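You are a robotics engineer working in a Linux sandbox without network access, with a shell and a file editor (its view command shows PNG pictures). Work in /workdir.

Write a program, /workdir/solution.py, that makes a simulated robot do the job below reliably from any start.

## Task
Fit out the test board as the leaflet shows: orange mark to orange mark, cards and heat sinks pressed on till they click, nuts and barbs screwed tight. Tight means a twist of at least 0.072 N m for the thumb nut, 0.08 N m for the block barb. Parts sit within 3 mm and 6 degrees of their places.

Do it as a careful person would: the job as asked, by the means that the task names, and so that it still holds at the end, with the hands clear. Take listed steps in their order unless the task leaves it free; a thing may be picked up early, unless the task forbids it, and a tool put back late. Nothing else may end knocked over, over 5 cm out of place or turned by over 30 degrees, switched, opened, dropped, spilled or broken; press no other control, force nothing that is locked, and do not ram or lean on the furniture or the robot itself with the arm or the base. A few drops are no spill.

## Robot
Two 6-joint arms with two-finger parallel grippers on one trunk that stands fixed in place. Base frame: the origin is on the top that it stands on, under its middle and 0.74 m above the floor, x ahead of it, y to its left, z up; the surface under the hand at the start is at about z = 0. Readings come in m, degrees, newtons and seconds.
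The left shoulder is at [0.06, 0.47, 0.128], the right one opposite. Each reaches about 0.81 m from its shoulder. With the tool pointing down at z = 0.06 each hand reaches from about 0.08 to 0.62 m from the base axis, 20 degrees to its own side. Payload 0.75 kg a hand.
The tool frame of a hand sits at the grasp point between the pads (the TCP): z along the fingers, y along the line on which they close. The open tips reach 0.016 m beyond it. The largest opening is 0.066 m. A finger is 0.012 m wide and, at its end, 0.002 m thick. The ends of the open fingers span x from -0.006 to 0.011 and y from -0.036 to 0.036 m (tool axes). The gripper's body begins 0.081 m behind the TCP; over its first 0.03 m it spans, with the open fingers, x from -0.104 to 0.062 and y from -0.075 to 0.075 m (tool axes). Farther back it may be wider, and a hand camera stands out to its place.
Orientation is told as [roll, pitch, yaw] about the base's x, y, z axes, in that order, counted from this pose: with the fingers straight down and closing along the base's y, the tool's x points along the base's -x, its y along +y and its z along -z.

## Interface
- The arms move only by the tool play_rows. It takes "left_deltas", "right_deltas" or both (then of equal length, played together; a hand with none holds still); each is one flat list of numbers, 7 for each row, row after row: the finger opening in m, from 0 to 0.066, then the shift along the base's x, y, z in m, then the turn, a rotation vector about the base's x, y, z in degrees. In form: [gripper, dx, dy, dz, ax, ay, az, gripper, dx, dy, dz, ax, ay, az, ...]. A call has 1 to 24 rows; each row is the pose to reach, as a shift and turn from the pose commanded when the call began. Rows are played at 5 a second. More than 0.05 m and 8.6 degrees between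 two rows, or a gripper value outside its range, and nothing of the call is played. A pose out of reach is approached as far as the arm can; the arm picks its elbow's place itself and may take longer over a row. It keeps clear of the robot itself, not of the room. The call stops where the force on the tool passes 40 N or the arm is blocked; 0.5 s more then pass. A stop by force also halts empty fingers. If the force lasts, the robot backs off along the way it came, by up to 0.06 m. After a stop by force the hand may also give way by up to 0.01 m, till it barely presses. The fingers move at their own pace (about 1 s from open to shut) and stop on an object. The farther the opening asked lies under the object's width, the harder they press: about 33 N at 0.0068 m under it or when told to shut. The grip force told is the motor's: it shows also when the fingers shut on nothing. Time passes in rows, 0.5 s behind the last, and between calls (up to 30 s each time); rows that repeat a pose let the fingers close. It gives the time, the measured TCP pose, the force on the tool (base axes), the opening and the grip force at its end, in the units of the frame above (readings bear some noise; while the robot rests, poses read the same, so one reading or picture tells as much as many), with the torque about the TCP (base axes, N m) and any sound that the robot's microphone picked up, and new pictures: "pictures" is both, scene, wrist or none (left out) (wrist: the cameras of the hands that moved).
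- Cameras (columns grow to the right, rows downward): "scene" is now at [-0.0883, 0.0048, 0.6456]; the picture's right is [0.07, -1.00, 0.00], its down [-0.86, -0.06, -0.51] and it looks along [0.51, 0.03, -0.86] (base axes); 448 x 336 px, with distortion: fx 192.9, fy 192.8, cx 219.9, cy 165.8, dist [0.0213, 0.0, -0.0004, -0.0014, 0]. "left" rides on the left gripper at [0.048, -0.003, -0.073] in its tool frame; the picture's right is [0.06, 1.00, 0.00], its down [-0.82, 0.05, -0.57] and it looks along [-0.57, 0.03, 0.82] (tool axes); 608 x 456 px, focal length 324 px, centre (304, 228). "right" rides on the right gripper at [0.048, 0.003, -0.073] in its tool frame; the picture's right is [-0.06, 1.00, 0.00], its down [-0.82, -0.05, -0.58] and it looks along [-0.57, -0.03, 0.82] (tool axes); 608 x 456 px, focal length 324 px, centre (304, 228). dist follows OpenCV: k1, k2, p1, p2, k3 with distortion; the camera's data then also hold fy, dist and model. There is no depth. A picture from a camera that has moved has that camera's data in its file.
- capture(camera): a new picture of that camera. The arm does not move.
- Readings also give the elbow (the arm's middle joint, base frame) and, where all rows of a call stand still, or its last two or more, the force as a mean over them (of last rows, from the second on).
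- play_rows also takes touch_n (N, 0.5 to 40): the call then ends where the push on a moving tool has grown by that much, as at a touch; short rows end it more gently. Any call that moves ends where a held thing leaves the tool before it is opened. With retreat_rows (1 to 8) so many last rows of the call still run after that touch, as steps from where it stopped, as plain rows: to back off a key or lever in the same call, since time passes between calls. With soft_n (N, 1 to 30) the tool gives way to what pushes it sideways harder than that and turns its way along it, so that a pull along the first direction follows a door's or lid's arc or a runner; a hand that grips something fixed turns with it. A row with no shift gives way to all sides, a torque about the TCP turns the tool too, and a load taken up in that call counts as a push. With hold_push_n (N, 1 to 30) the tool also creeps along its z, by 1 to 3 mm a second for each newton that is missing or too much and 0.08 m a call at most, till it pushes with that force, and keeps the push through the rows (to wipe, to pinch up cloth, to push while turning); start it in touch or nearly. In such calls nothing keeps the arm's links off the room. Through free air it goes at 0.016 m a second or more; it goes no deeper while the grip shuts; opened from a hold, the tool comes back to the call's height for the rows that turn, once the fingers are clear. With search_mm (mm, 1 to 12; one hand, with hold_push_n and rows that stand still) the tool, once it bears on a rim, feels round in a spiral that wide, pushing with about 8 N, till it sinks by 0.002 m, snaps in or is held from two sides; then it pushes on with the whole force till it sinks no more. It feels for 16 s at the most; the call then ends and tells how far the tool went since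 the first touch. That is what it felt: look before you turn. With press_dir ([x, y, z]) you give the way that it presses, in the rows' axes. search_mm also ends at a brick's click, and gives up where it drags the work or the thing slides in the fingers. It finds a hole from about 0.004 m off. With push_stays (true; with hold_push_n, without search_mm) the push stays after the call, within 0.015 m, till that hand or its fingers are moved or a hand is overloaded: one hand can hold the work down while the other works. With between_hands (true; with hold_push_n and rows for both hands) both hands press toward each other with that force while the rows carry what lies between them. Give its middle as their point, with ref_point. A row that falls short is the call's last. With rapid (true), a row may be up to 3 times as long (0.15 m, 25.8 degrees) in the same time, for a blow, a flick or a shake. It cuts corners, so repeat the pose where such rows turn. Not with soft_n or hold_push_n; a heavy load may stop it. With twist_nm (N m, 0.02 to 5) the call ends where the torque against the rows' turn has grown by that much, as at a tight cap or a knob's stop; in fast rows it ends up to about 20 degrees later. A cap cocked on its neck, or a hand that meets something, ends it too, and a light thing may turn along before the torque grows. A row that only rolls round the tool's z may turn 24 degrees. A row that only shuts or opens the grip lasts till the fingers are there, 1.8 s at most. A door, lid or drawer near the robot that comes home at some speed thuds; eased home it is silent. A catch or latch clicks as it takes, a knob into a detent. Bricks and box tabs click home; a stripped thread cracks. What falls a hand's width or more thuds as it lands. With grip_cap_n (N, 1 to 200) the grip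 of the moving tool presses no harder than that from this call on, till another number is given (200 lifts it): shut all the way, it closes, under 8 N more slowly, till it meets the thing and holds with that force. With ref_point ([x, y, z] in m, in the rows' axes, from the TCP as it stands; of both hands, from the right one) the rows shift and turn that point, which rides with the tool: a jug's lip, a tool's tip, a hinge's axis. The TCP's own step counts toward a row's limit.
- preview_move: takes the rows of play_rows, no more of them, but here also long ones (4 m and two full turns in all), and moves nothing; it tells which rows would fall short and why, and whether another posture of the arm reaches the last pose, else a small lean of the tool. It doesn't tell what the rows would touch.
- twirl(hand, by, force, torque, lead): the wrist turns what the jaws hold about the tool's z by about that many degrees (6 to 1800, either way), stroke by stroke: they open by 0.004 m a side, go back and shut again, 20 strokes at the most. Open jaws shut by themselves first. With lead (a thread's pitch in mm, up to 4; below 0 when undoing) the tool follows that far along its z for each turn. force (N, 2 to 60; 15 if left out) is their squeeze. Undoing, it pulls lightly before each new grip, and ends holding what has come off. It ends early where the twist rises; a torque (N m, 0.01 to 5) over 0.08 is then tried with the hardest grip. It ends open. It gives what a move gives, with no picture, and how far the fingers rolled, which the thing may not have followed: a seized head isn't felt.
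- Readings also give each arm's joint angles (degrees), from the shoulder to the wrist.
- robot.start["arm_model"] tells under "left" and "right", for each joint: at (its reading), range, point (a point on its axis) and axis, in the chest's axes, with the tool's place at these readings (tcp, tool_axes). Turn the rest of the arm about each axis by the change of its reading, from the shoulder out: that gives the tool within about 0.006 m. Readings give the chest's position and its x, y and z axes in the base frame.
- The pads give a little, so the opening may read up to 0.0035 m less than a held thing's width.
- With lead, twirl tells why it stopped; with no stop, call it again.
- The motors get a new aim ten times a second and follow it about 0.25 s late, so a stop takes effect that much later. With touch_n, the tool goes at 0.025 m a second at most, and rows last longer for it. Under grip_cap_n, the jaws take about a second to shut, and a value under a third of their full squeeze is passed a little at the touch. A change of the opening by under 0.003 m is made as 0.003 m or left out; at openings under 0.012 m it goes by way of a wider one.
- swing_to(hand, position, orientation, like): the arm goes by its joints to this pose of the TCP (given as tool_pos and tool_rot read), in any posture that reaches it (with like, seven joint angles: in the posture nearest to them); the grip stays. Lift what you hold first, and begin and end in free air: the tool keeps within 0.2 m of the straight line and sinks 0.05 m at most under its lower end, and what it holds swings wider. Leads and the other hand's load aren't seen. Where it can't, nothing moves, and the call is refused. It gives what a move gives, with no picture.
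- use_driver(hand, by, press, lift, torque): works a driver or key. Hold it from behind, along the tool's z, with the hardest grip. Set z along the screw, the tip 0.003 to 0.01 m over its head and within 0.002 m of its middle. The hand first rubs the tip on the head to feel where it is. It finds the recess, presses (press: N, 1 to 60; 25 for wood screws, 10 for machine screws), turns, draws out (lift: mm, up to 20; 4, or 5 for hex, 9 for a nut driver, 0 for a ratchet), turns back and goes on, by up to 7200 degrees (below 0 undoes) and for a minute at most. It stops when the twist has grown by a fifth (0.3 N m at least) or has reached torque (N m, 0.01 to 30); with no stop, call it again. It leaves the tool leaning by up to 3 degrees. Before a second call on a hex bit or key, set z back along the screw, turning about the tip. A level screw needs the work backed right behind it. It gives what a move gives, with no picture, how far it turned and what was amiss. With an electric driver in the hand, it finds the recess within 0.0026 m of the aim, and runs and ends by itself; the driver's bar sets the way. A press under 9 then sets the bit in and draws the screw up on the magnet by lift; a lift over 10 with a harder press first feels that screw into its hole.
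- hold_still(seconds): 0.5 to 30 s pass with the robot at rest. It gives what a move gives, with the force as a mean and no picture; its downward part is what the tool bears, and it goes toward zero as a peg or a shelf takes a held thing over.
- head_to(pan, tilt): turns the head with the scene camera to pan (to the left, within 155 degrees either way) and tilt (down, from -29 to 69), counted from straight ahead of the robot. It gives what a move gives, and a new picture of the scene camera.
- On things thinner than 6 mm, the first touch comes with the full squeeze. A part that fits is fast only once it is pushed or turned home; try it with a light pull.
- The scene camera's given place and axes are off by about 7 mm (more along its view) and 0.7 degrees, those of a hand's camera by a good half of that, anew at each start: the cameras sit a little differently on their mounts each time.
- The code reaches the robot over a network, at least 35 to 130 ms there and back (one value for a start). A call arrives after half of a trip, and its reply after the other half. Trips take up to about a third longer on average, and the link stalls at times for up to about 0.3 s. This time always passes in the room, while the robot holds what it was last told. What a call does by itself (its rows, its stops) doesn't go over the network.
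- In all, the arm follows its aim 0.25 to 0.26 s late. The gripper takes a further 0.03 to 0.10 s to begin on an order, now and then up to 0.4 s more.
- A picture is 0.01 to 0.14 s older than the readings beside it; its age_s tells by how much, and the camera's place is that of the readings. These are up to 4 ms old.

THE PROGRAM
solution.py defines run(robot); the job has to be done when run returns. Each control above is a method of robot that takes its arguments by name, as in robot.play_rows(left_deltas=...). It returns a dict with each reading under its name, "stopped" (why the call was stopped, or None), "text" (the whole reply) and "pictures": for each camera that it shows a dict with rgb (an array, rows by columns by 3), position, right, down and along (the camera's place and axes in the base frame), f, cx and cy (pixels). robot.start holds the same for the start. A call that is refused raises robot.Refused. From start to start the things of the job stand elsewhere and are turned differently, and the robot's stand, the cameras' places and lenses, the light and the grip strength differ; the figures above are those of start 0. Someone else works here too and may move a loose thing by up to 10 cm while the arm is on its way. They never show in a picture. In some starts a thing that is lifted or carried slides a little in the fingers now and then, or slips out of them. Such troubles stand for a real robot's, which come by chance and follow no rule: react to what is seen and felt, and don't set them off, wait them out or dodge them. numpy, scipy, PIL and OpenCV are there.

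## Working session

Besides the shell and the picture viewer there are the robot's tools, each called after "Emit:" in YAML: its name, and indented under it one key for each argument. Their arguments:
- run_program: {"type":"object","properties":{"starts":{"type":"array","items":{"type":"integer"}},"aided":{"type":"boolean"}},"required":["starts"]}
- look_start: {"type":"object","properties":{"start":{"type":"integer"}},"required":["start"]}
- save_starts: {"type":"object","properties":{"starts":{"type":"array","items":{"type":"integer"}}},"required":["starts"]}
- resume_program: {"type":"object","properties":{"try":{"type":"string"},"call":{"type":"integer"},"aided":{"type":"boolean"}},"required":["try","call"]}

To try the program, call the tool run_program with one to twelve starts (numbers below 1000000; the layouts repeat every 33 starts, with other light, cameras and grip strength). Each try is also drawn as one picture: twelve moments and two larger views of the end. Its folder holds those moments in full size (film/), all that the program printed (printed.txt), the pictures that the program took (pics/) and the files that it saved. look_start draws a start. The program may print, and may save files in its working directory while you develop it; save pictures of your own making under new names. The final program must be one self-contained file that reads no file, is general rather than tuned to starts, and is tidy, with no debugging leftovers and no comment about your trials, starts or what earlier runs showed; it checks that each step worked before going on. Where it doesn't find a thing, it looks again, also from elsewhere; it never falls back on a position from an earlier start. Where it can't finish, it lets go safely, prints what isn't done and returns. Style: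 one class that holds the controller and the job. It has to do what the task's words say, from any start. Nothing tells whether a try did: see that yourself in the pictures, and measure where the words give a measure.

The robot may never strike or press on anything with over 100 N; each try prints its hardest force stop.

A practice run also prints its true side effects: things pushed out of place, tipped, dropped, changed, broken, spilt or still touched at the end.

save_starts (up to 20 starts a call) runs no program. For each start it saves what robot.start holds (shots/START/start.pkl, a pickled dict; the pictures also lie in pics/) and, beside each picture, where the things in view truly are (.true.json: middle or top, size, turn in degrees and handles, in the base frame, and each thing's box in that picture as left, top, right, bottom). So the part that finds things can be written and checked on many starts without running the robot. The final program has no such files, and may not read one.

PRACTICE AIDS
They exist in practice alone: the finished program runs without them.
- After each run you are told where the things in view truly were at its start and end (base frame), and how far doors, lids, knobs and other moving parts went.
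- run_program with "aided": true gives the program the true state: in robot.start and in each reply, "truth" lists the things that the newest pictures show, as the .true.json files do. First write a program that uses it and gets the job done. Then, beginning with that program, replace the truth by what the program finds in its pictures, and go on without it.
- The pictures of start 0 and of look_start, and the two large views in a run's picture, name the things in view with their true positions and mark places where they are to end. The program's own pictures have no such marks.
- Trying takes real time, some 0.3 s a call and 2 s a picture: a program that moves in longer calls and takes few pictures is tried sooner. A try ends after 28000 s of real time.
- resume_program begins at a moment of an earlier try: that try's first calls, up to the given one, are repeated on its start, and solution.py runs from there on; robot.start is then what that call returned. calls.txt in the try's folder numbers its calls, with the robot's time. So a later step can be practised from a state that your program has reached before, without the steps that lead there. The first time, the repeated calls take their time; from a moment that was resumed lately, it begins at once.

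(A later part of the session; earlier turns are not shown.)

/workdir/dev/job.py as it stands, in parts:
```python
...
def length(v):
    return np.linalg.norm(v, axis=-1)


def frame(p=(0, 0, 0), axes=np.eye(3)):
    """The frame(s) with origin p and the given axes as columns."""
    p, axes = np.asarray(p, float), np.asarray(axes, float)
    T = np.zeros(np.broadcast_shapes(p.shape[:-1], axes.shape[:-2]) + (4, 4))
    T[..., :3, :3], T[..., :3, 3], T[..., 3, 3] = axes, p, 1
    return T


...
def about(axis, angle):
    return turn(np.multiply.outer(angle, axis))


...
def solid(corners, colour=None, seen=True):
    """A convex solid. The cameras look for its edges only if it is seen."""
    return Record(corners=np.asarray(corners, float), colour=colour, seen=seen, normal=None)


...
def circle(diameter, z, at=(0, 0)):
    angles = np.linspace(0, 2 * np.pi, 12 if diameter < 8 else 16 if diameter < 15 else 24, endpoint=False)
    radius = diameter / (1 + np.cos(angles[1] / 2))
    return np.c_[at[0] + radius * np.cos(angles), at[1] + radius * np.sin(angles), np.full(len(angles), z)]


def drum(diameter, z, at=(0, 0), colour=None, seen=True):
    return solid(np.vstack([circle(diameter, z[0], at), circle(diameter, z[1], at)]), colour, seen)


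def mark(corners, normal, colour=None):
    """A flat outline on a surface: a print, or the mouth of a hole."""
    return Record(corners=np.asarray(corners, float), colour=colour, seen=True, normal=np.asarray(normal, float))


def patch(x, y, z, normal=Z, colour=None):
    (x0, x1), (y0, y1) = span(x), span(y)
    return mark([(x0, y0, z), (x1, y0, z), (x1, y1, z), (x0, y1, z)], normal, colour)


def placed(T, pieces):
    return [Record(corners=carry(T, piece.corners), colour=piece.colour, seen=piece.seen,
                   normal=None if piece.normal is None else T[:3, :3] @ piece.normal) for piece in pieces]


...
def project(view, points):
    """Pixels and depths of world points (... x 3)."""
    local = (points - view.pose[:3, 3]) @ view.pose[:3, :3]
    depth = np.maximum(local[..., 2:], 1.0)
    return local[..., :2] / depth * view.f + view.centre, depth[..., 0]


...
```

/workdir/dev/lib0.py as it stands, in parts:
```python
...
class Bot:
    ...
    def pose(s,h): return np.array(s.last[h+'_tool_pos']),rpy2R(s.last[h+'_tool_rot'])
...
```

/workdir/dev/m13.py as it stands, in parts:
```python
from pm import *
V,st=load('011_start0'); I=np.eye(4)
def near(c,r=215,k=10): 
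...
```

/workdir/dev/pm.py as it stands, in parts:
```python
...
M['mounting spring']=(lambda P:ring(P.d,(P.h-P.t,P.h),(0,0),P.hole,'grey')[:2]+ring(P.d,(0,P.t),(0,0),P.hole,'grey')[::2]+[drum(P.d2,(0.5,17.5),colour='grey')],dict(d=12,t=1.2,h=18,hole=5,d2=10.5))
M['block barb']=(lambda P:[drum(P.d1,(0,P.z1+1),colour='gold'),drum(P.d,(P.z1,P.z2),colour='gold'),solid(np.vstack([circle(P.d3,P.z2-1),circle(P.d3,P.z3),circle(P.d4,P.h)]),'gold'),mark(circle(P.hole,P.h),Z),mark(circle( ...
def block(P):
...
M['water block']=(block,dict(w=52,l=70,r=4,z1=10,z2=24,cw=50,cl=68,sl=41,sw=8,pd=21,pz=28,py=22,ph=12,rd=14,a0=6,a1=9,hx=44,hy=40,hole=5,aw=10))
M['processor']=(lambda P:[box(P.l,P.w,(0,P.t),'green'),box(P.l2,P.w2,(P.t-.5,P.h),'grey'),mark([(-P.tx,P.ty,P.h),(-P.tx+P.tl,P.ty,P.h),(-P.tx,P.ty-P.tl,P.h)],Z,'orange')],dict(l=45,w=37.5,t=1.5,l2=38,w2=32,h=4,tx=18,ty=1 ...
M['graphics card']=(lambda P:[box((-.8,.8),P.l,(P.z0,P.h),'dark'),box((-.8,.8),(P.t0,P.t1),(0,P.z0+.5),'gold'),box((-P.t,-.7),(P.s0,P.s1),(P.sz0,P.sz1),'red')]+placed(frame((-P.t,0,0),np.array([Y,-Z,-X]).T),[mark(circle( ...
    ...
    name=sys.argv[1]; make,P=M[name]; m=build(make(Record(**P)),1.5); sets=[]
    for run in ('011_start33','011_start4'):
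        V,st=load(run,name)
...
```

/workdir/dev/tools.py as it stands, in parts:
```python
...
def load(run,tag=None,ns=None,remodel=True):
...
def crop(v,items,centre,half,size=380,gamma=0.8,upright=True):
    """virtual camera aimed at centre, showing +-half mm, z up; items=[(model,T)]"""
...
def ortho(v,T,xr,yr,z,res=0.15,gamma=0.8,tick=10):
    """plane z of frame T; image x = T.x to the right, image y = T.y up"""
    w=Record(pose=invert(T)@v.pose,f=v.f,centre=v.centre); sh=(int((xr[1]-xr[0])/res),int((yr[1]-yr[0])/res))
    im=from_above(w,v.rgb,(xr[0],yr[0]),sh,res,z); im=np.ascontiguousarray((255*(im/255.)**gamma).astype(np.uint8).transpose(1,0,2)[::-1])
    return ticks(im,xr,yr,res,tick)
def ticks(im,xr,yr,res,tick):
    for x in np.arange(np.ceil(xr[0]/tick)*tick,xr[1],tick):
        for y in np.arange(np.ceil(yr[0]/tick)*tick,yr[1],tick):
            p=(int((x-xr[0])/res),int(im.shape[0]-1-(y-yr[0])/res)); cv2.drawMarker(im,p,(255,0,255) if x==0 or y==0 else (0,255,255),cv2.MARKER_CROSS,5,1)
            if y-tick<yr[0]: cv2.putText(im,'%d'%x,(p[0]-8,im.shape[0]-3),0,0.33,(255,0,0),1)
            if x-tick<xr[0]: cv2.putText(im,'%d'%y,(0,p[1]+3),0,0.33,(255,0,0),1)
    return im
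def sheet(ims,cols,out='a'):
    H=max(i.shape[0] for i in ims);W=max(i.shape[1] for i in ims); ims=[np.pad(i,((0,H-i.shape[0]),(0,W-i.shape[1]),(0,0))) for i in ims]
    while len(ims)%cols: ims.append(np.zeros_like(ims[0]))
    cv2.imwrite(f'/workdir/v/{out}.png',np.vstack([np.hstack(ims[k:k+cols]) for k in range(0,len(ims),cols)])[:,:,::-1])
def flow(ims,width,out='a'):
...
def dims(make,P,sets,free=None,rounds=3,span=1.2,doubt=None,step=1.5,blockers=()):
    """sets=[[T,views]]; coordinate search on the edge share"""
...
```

View /workdir/v/a.png

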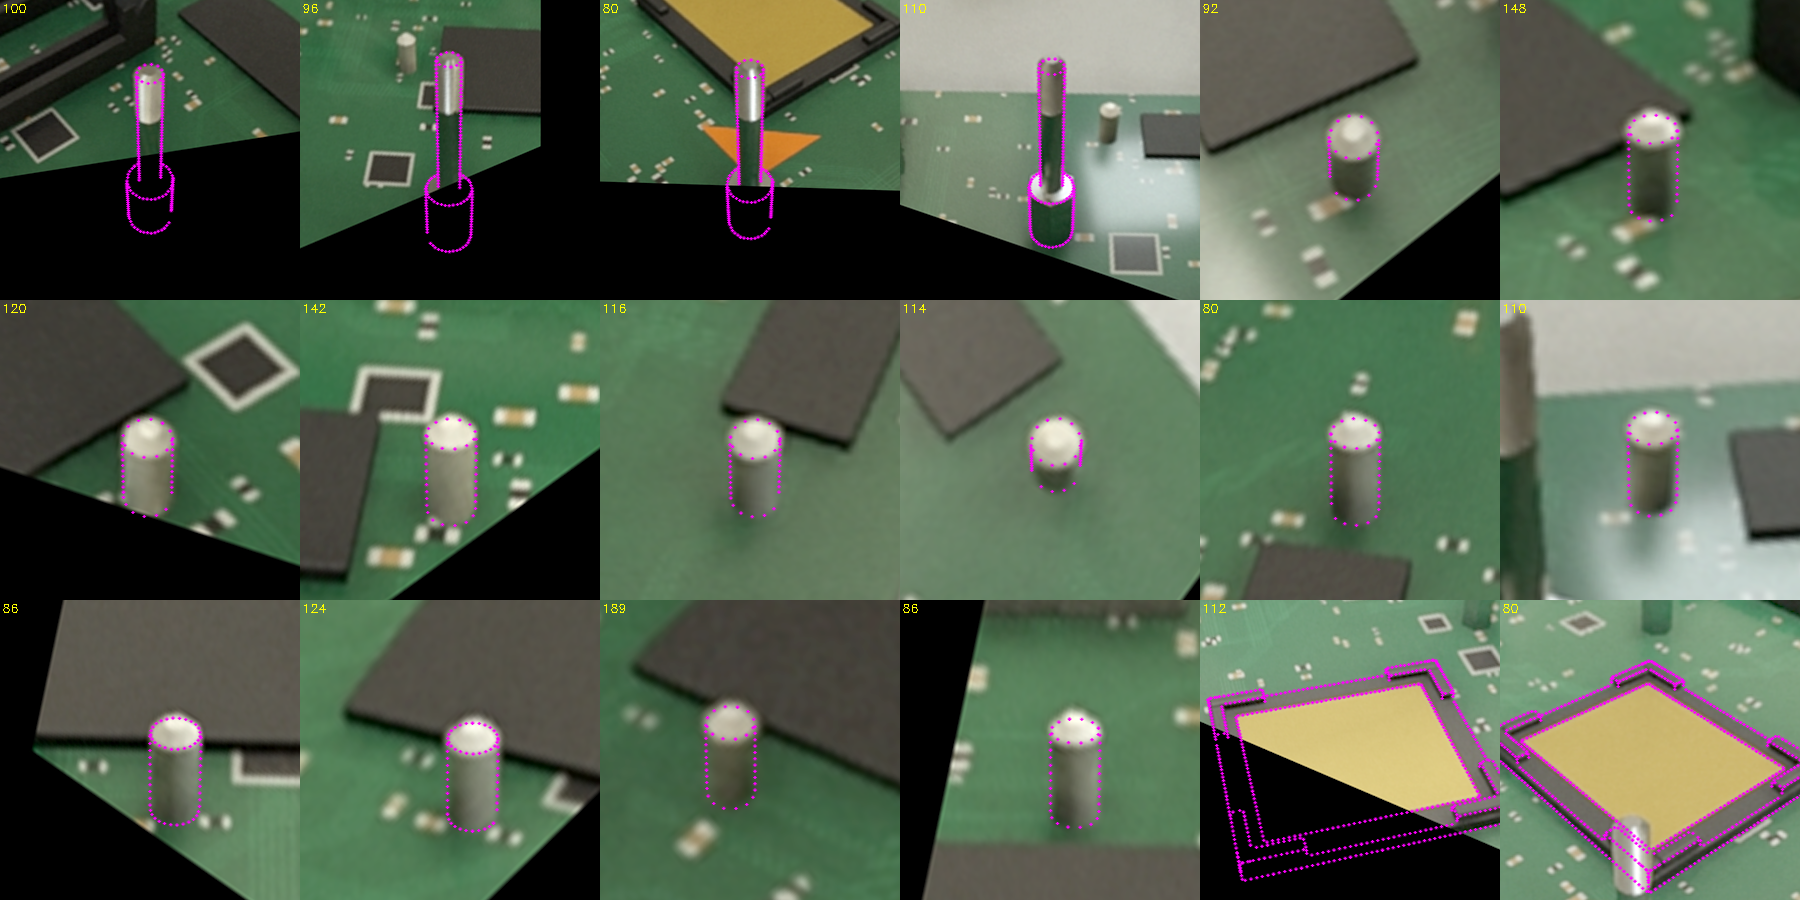

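View /workdir/v/b.png

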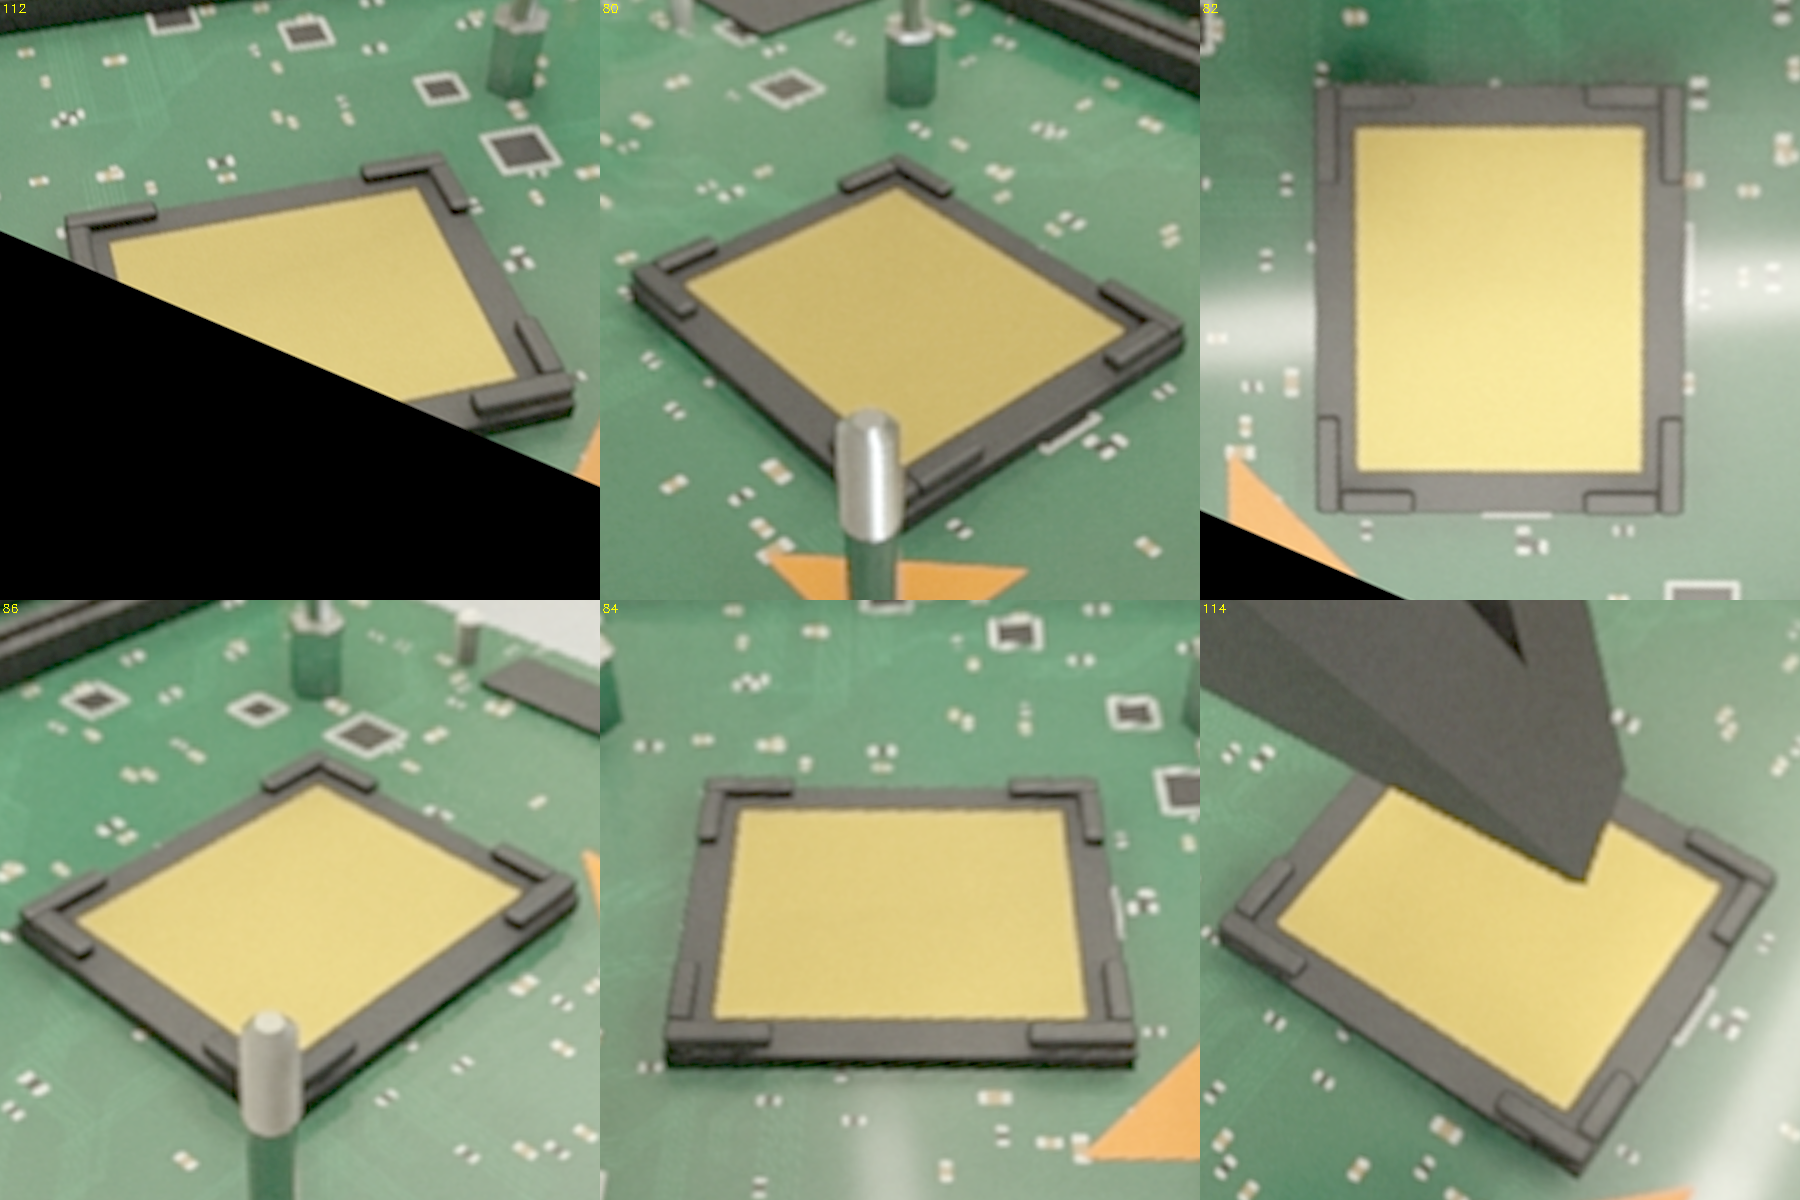

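```bash
cd /workdir/dev && cat > m14.py <<'E'
from pm import *
V,st=load('011_start0'); I=np.eye(4)
def near(c,r=215,k=10,board=True): 
    W=[v for v in V if (v.on_board or not board) and length(v.pose[:3,3]-c)<r and (lambda p:10<p[0]<598 and 8<p[1]<185)(project(v,np.array([c],float))[0][0])]
    return sorted(W,key=lambda v:length(v.pose[:3,3]-c))[:k]
if len(sys.argv)>1:
    ims=[]
    for c in [(-70,78,24),(70,78,24),(134,-35,24),(134,56,24)]:
        W=near(c,230,6); ims+=[crop(v,[],c,17,300,0.45) for v in W]+[np.zeros((300,300,3),np.uint8)]*(6-len(W))
    sheet(ims,6,'b'); sys.exit()
def slot(P):
    return [box((P.x0,P.x1),(P.y-P.w/2,P.y-P.g/2),(14,P.h)),box((P.x0,P.x1),(P.y+P.g/2,P.y+P.w/2),(14,P.h))]
for y in (78,102,-78,-102):
    P,m=dims(slot,dict(x0=-55,x1=55,y=y,w=8,g=2.6,h=22),[[I,near((0,y,22),270,14)]],['y','w','g','h'])
P,m=dims(lambda P:placed(about(Z,np.pi/2),slot(P)),dict(x0=-25,x1=48,y=-134,w=9,g=3,h=23),[[I,near((134,11,22),270,14)]],['y','w','g','h'])
def rack(P):
    return [box((P.x0,P.x1),(P.y0,P.y1),(0,P.h))]+[patch((P.sx0,P.sx1),(y-P.sw/2,y+P.sw/2),P.h) for y in P.y+32*np.arange(4)]
W=[v for v in V if v.tag.startswith('rack') or v.tag=='holder']
dims(rack,dict(x0=-87,x1=72,y0=172,y1=299,h=18,sx0=-76,sx1=59,sw=8,y=186.5),[[I,W]],span=2)
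dims(lambda P:[box((P.x0,P.x1),(P.y0,P.y1),(0,P.h)),patch((P.sx0,P.sx1),(P.sy0,P.sy1),P.h)],dict(x0=104,x1=147,y0=173,y1=345,h=27,sx0=115,sx1=133,sy0=184,sy1=335),[[I,W]],span=2)
def stick(P):
    return placed(frame((P.x,P.y,0)),[box(P.l,P.w,(20,P.h)),box(P.l2,1.4,(20,P.h2))]+[patch((x-P.sw/2,x+P.sw/2),P.w,P.h) for x in P.s0+P.p*np.arange(10)]+[patch((-P.l/2,-P.l/2+P.ol),P.w,P.h)])
dims(stick,dict(x=-9,y=186.5,l=124,w=7,h=40,l2=133,h2=35,sw=1.5,s0=-35,p=9.8,ol=17),[[I,W]],span=2,rounds=4)
def tray(P):
    return [box((P.x0,P.x1),(P.y0,P.y1),(0,P.h))]+[drum(P.d,(3,P.ph),(x,P.py-k*P.pp)) for x in (P.xa,P.xb) for k in range(4)]+[s for y in(P.ra,P.rb) for s in(drum(P.rd,(3,P.rh),(P.rx,y)),mark(circle(P.ri,P.rh,(P.rx,y)),Z))]+[box((P.a0,P.a1),(P.b0,P.b1),(3,P.bh))]
V4,_=load('011_start4',['processor','block barb']); V3,_=load('011_start33',['processor','block barb']); W=V4+V3+[v for v in V if v.tag=='tray']
P,m=dims(tray,dict(x0=-85,x1=59,y0=-348,y1=-172,h=3.3,d=3,ph=9,xa=-13,xb=27,py=-197,pp=42,ra=-272,rb=-316,rx=-60,rd=22,ri=15,rh=8,a0=-73,a1=-49,b0=-222,b1=-196,bh=13),[[I,W]],span=2.5,rounds=4)
sheet([crop(v,[(m,I)],(-20,-260,5),100,600) for v in W[::5][:6]],3)
E
python3 m14.py v; python3 m14.py
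```

```text
{'x0': -55, 'x1': 55, 'y': 78.21, 'w': 8.45, 'g': 3.77, 'h': 20.98} share [np.float64(0.63)]
{'x0': -55, 'x1': 55, 'y': 102.25, 'w': 8.42, 'g': 3.58, 'h': 20.91} share [np.float64(0.65)]
{'x0': -55, 'x1': 55, 'y': -77.84, 'w': 8.44, 'g': 3.7, 'h': 20.9} share [np.float64(0.62)]
{'x0': -55, 'x1': 55, 'y': -101.87, 'w': 8.49, 'g': 3.65, 'h': 20.93} share [np.float64(0.63)]
{'x0': -25, 'x1': 48, 'y': -134.24, 'w': 8.75, 'g': 2.88, 'h': 22.64} share [np.float64(0.37)]
{'x0': -88.11, 'x1': 71.91, 'y0': 171.31, 'y1': 299.42, 'h': 16.87, 'sx0': -76.18, 'sx1': 59.96, 'sw': 6.77, 'y': 186.59} share [np.float64(0.32)]
{'x0': 104.94, 'x1': 149.0, 'y0': 172.38, 'y1': 348.25, 'h': 27.15, 'sx0': 115.84, 'sx1': 134.15, 'sy0': 184.08, 'sy1': 336.95} share [np.float64(0.53)]
{'x': -7.56, 'y': 187.39, 'l': 125.91, 'w': 6.12, 'h': 39.19, 'l2': 133.79, 'h2': 33.71, 'sw': 0.01, 's0': -34.51, 'p': 9.85, 'ol': 16.7} share [np.float64(0.34)]
{'x0': -85.2, 'x1': 58.69, 'y0': -348.65, 'y1': -172.46, 'h': 3.08, 'd': 3.64, 'ph': 9.21, 'xa': -13.09, 'xb': 26.89, 'py': -197.77, 'pp': 41.87, 'ra': -272.66, 'rb': -319.0, 'rx': -58.17, 'rd': 21.8, 'ri': 14.23, 'rh': 9.35, 'a0': -74.05, 'a1': -48.27, 'b0': -218.4, 'b1': -194.86, 'bh': 12.63} share [np.float64(0.32)]
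```

View /workdir/v/b.png

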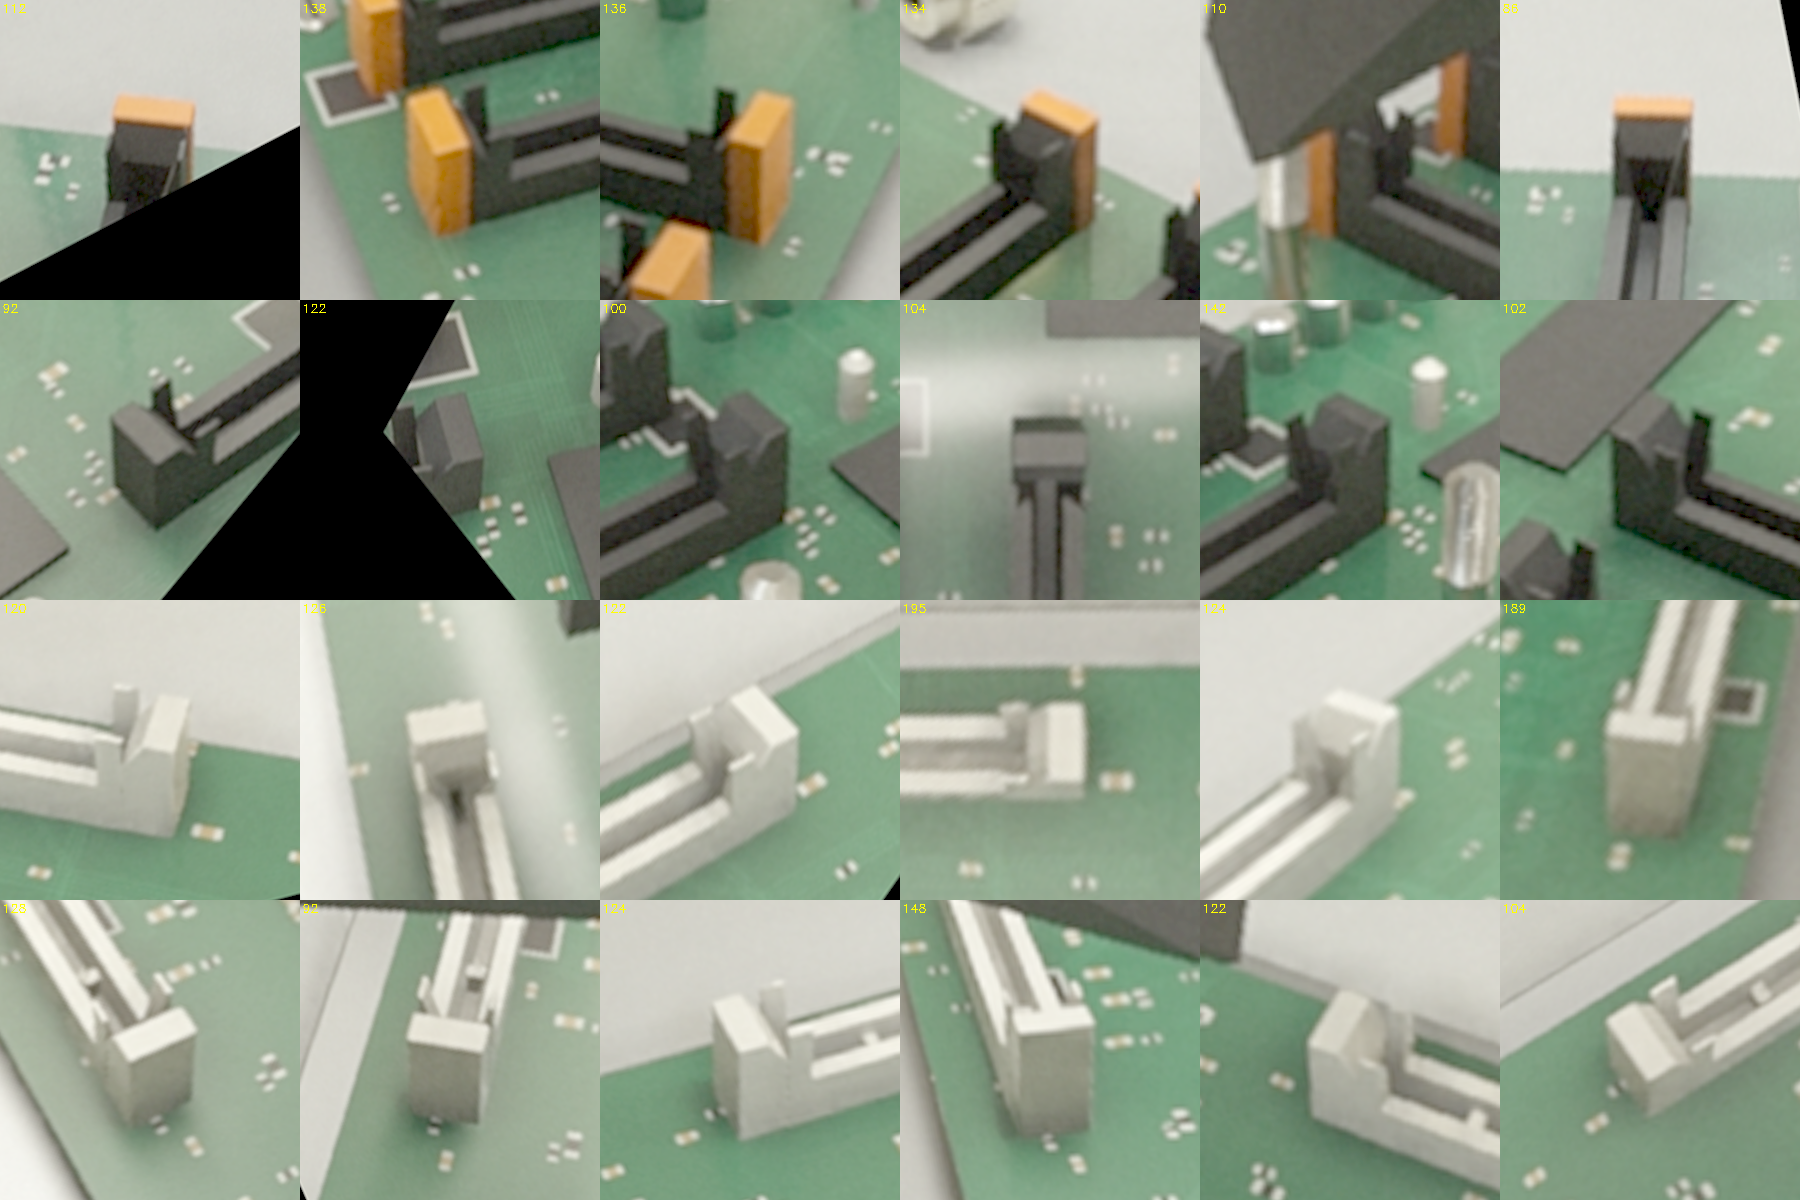

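View /workdir/v/a.png

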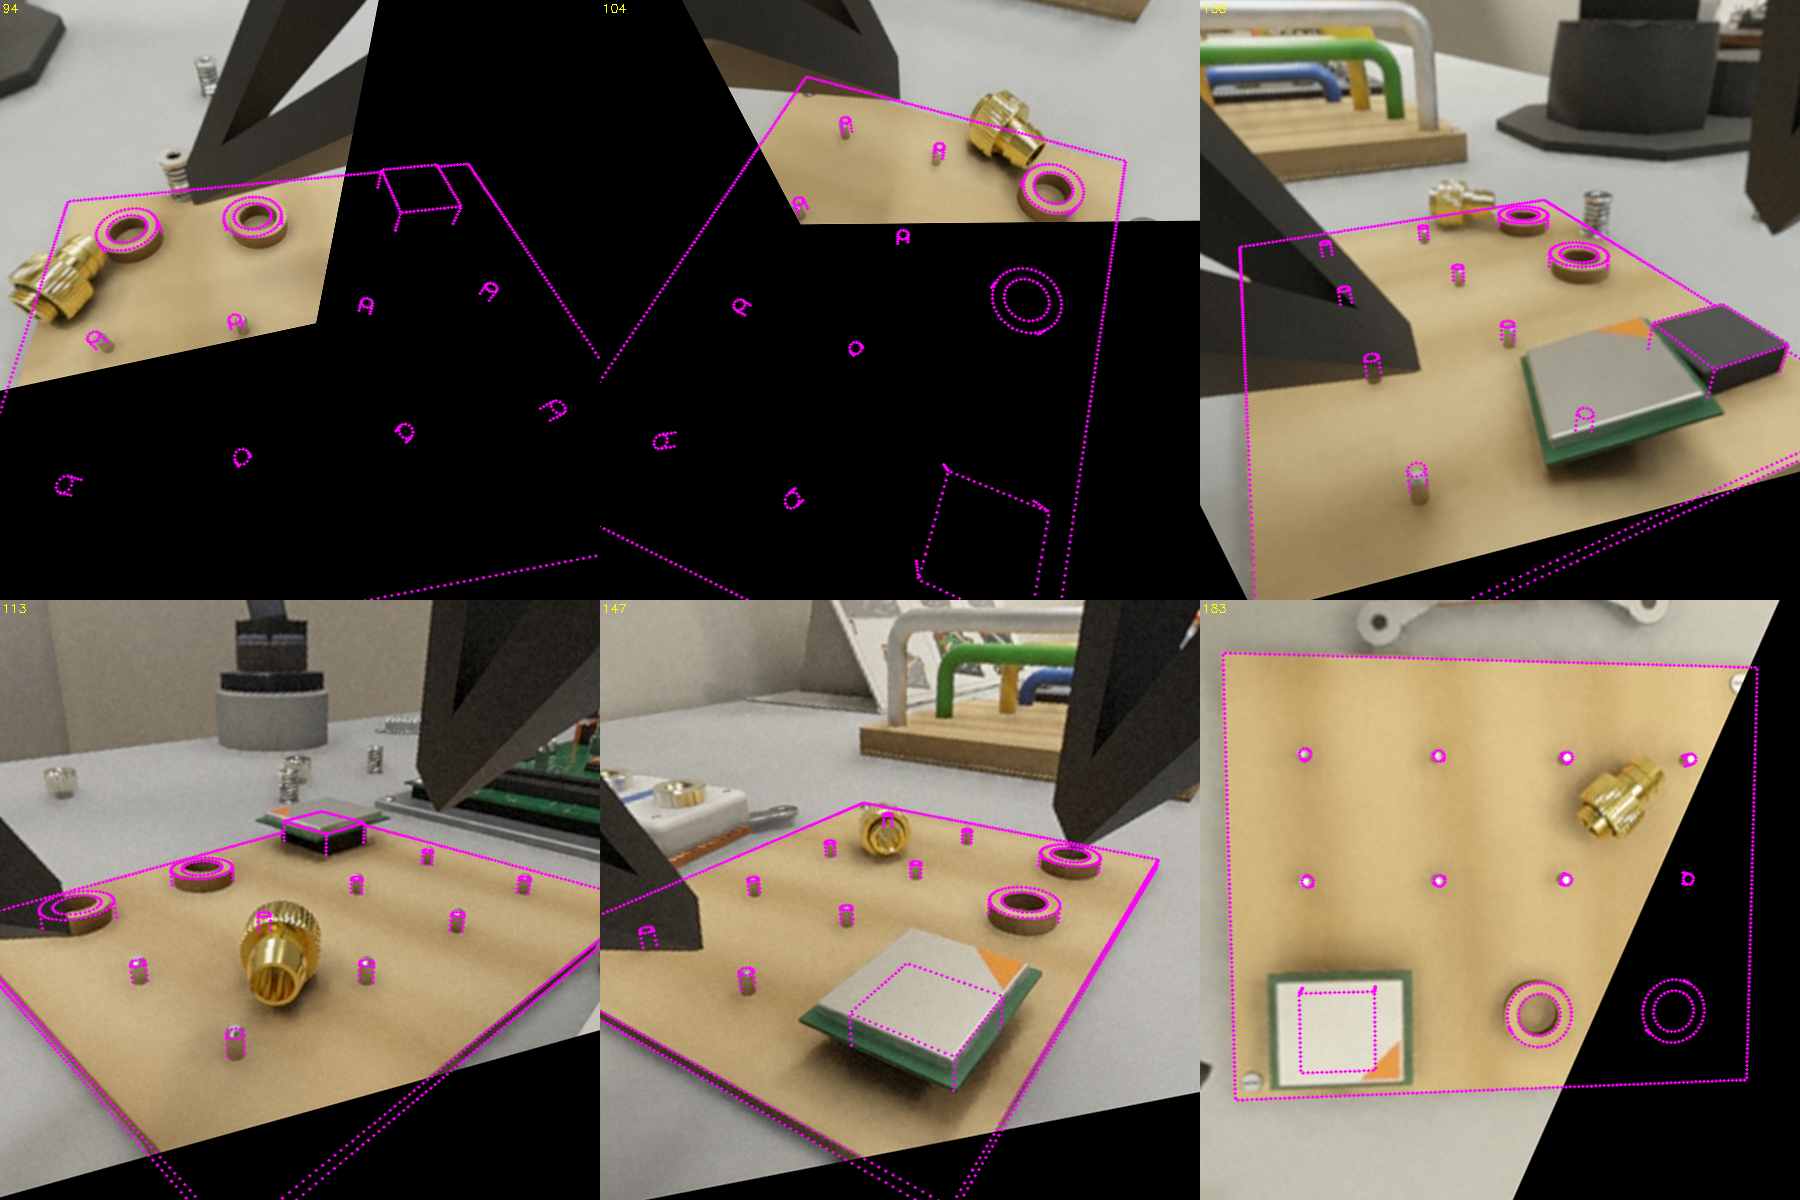

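```bash
cd /workdir/dev && cat > m15.py <<'E'
from pm import *
V,st=load('011_start0'); I=np.eye(4)
def near(c,r=215,k=10,board=True): 
    W=[v for v in V if (v.on_board or not board) and length(v.pose[:3,3]-c)<r and (lambda p:10<p[0]<598 and 8<p[1]<185)(project(v,np.array([c],float))[0][0])]
    return sorted(W,key=lambda v:length(v.pose[:3,3]-c))[:k]
def tower(P): return [solid([(x,y+P.y,z) for x,z in((P.o,14),(P.o,P.h),(P.o-P.s*P.t,P.h),(P.o-P.s*P.i,P.h2),(P.o-P.s*P.i,14)) for y in(-P.w/2,P.w/2)])]
ims=[]
for s,o in((1,61),(-1,-39)):
    W=near((134,o,24),240); P,m=dims(lambda P:placed(about(Z,np.pi/2),tower(P)),dict(o=o,s=s,y=-134,w=9,h=31,t=4,i=7,h2=26),[[I,W]],['o','y','w','h','t','i','h2'],step=1,span=2,rounds=4); ims+=[crop(v,[(m,I)],(134,o,24),17,300) for v in W[:3]]
for s,o,y in((1,74,78),(1,74,102),(-1,-77,78)):
    W=near((o,y,24),240); P,m=dims(tower if s>0 else lambda P:[box((P.o,P.o+P.t),(P.y-P.w/2,P.y+P.w/2),(14,P.h))],dict(o=o,s=s,y=y,w=8.4,h=29,t=4,i=7,h2=24),[[I,W]],['o','y','w','h','t','i','h2'],step=1,span=2.5,rounds=4); ims+=[crop(v,[(m,I)],(o,y,24),17,300) for v in W[:3]]
W=[v for v in V if v.on_board][::3]
dims(lambda P:[box((P.x0,P.x1),(P.y0,P.y1),(12.4,14)),box((P.a0,P.a1),(P.b0,P.b1),(0,P.h))],dict(x0=-84,x1=146,y0=-124,y1=124,a0=-93,a1=155,b0=-134,b1=134,h=4.2),[[I,W]],span=4,rounds=4,step=4)
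A=[]
for v in V:
    if v.on_board and v.pose[2,3]>170:
        im=ortho(v,I,(-100,165),(-140,140),15,0.3,0.6,1000).astype(np.float32); ok=ortho(Record(**{**vars(v),'rgb':np.where(np.arange(456)[:,None,None]<170,255,0).astype(np.uint8)*np.ones((1,608,3),np.uint8)}),I,(-100,165),(-140,140),15,0.3,1,1000)[...,0]>250
        im[~ok]=np.nan; A.append(im)
big=ticks(np.nan_to_num(np.nanmedian(A,0)).astype(np.uint8),(-100,165),(-140,140),0.3,10)
sheet(ims,3,'a'); a=cv2.imread('/workdir/v/a.png')[:,:,::-1]; flow([a,big],1800)
E
python3 m15.py 2>&1 | grep -v -i warn
```

```text
{'o': 59.05, 's': 1, 'y': -134.01, 'w': 8.37, 'h': 28.9, 't': 3.67, 'i': 5.6, 'h2': 25.93} share [np.float64(0.52)]
{'o': -38.61, 's': -1, 'y': -134.06, 'w': 8.41, 'h': 28.89, 't': 3.61, 'i': 3.83, 'h2': 26.85} share [np.float64(0.48)]
{'o': 72.64, 's': 1, 'y': 78.22, 'w': 8.18, 'h': 28.79, 't': 3.44, 'i': 4.85, 'h2': 25.56} share [np.float64(0.5)]
{'o': 72.63, 's': 1, 'y': 102.26, 'w': 8.09, 'h': 28.78, 't': 3.43, 'i': 4.19, 'h2': 25.18} share [np.float64(0.46)]
{'o': -77.14, 's': -1, 'y': 78.23, 'w': 8.54, 'h': 29.14, 't': 3.96, 'i': 1.94, 'h2': 18.94} share [np.float64(0.24)]
{'x0': -81.96, 'x1': 146.0, 'y0': -121.88, 'y1': 122.12, 'a0': -91.48, 'a1': 155.22, 'b0': -134.24, 'b1': 134.56, 'h': 3.82} share [np.float64(0.46)]
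```

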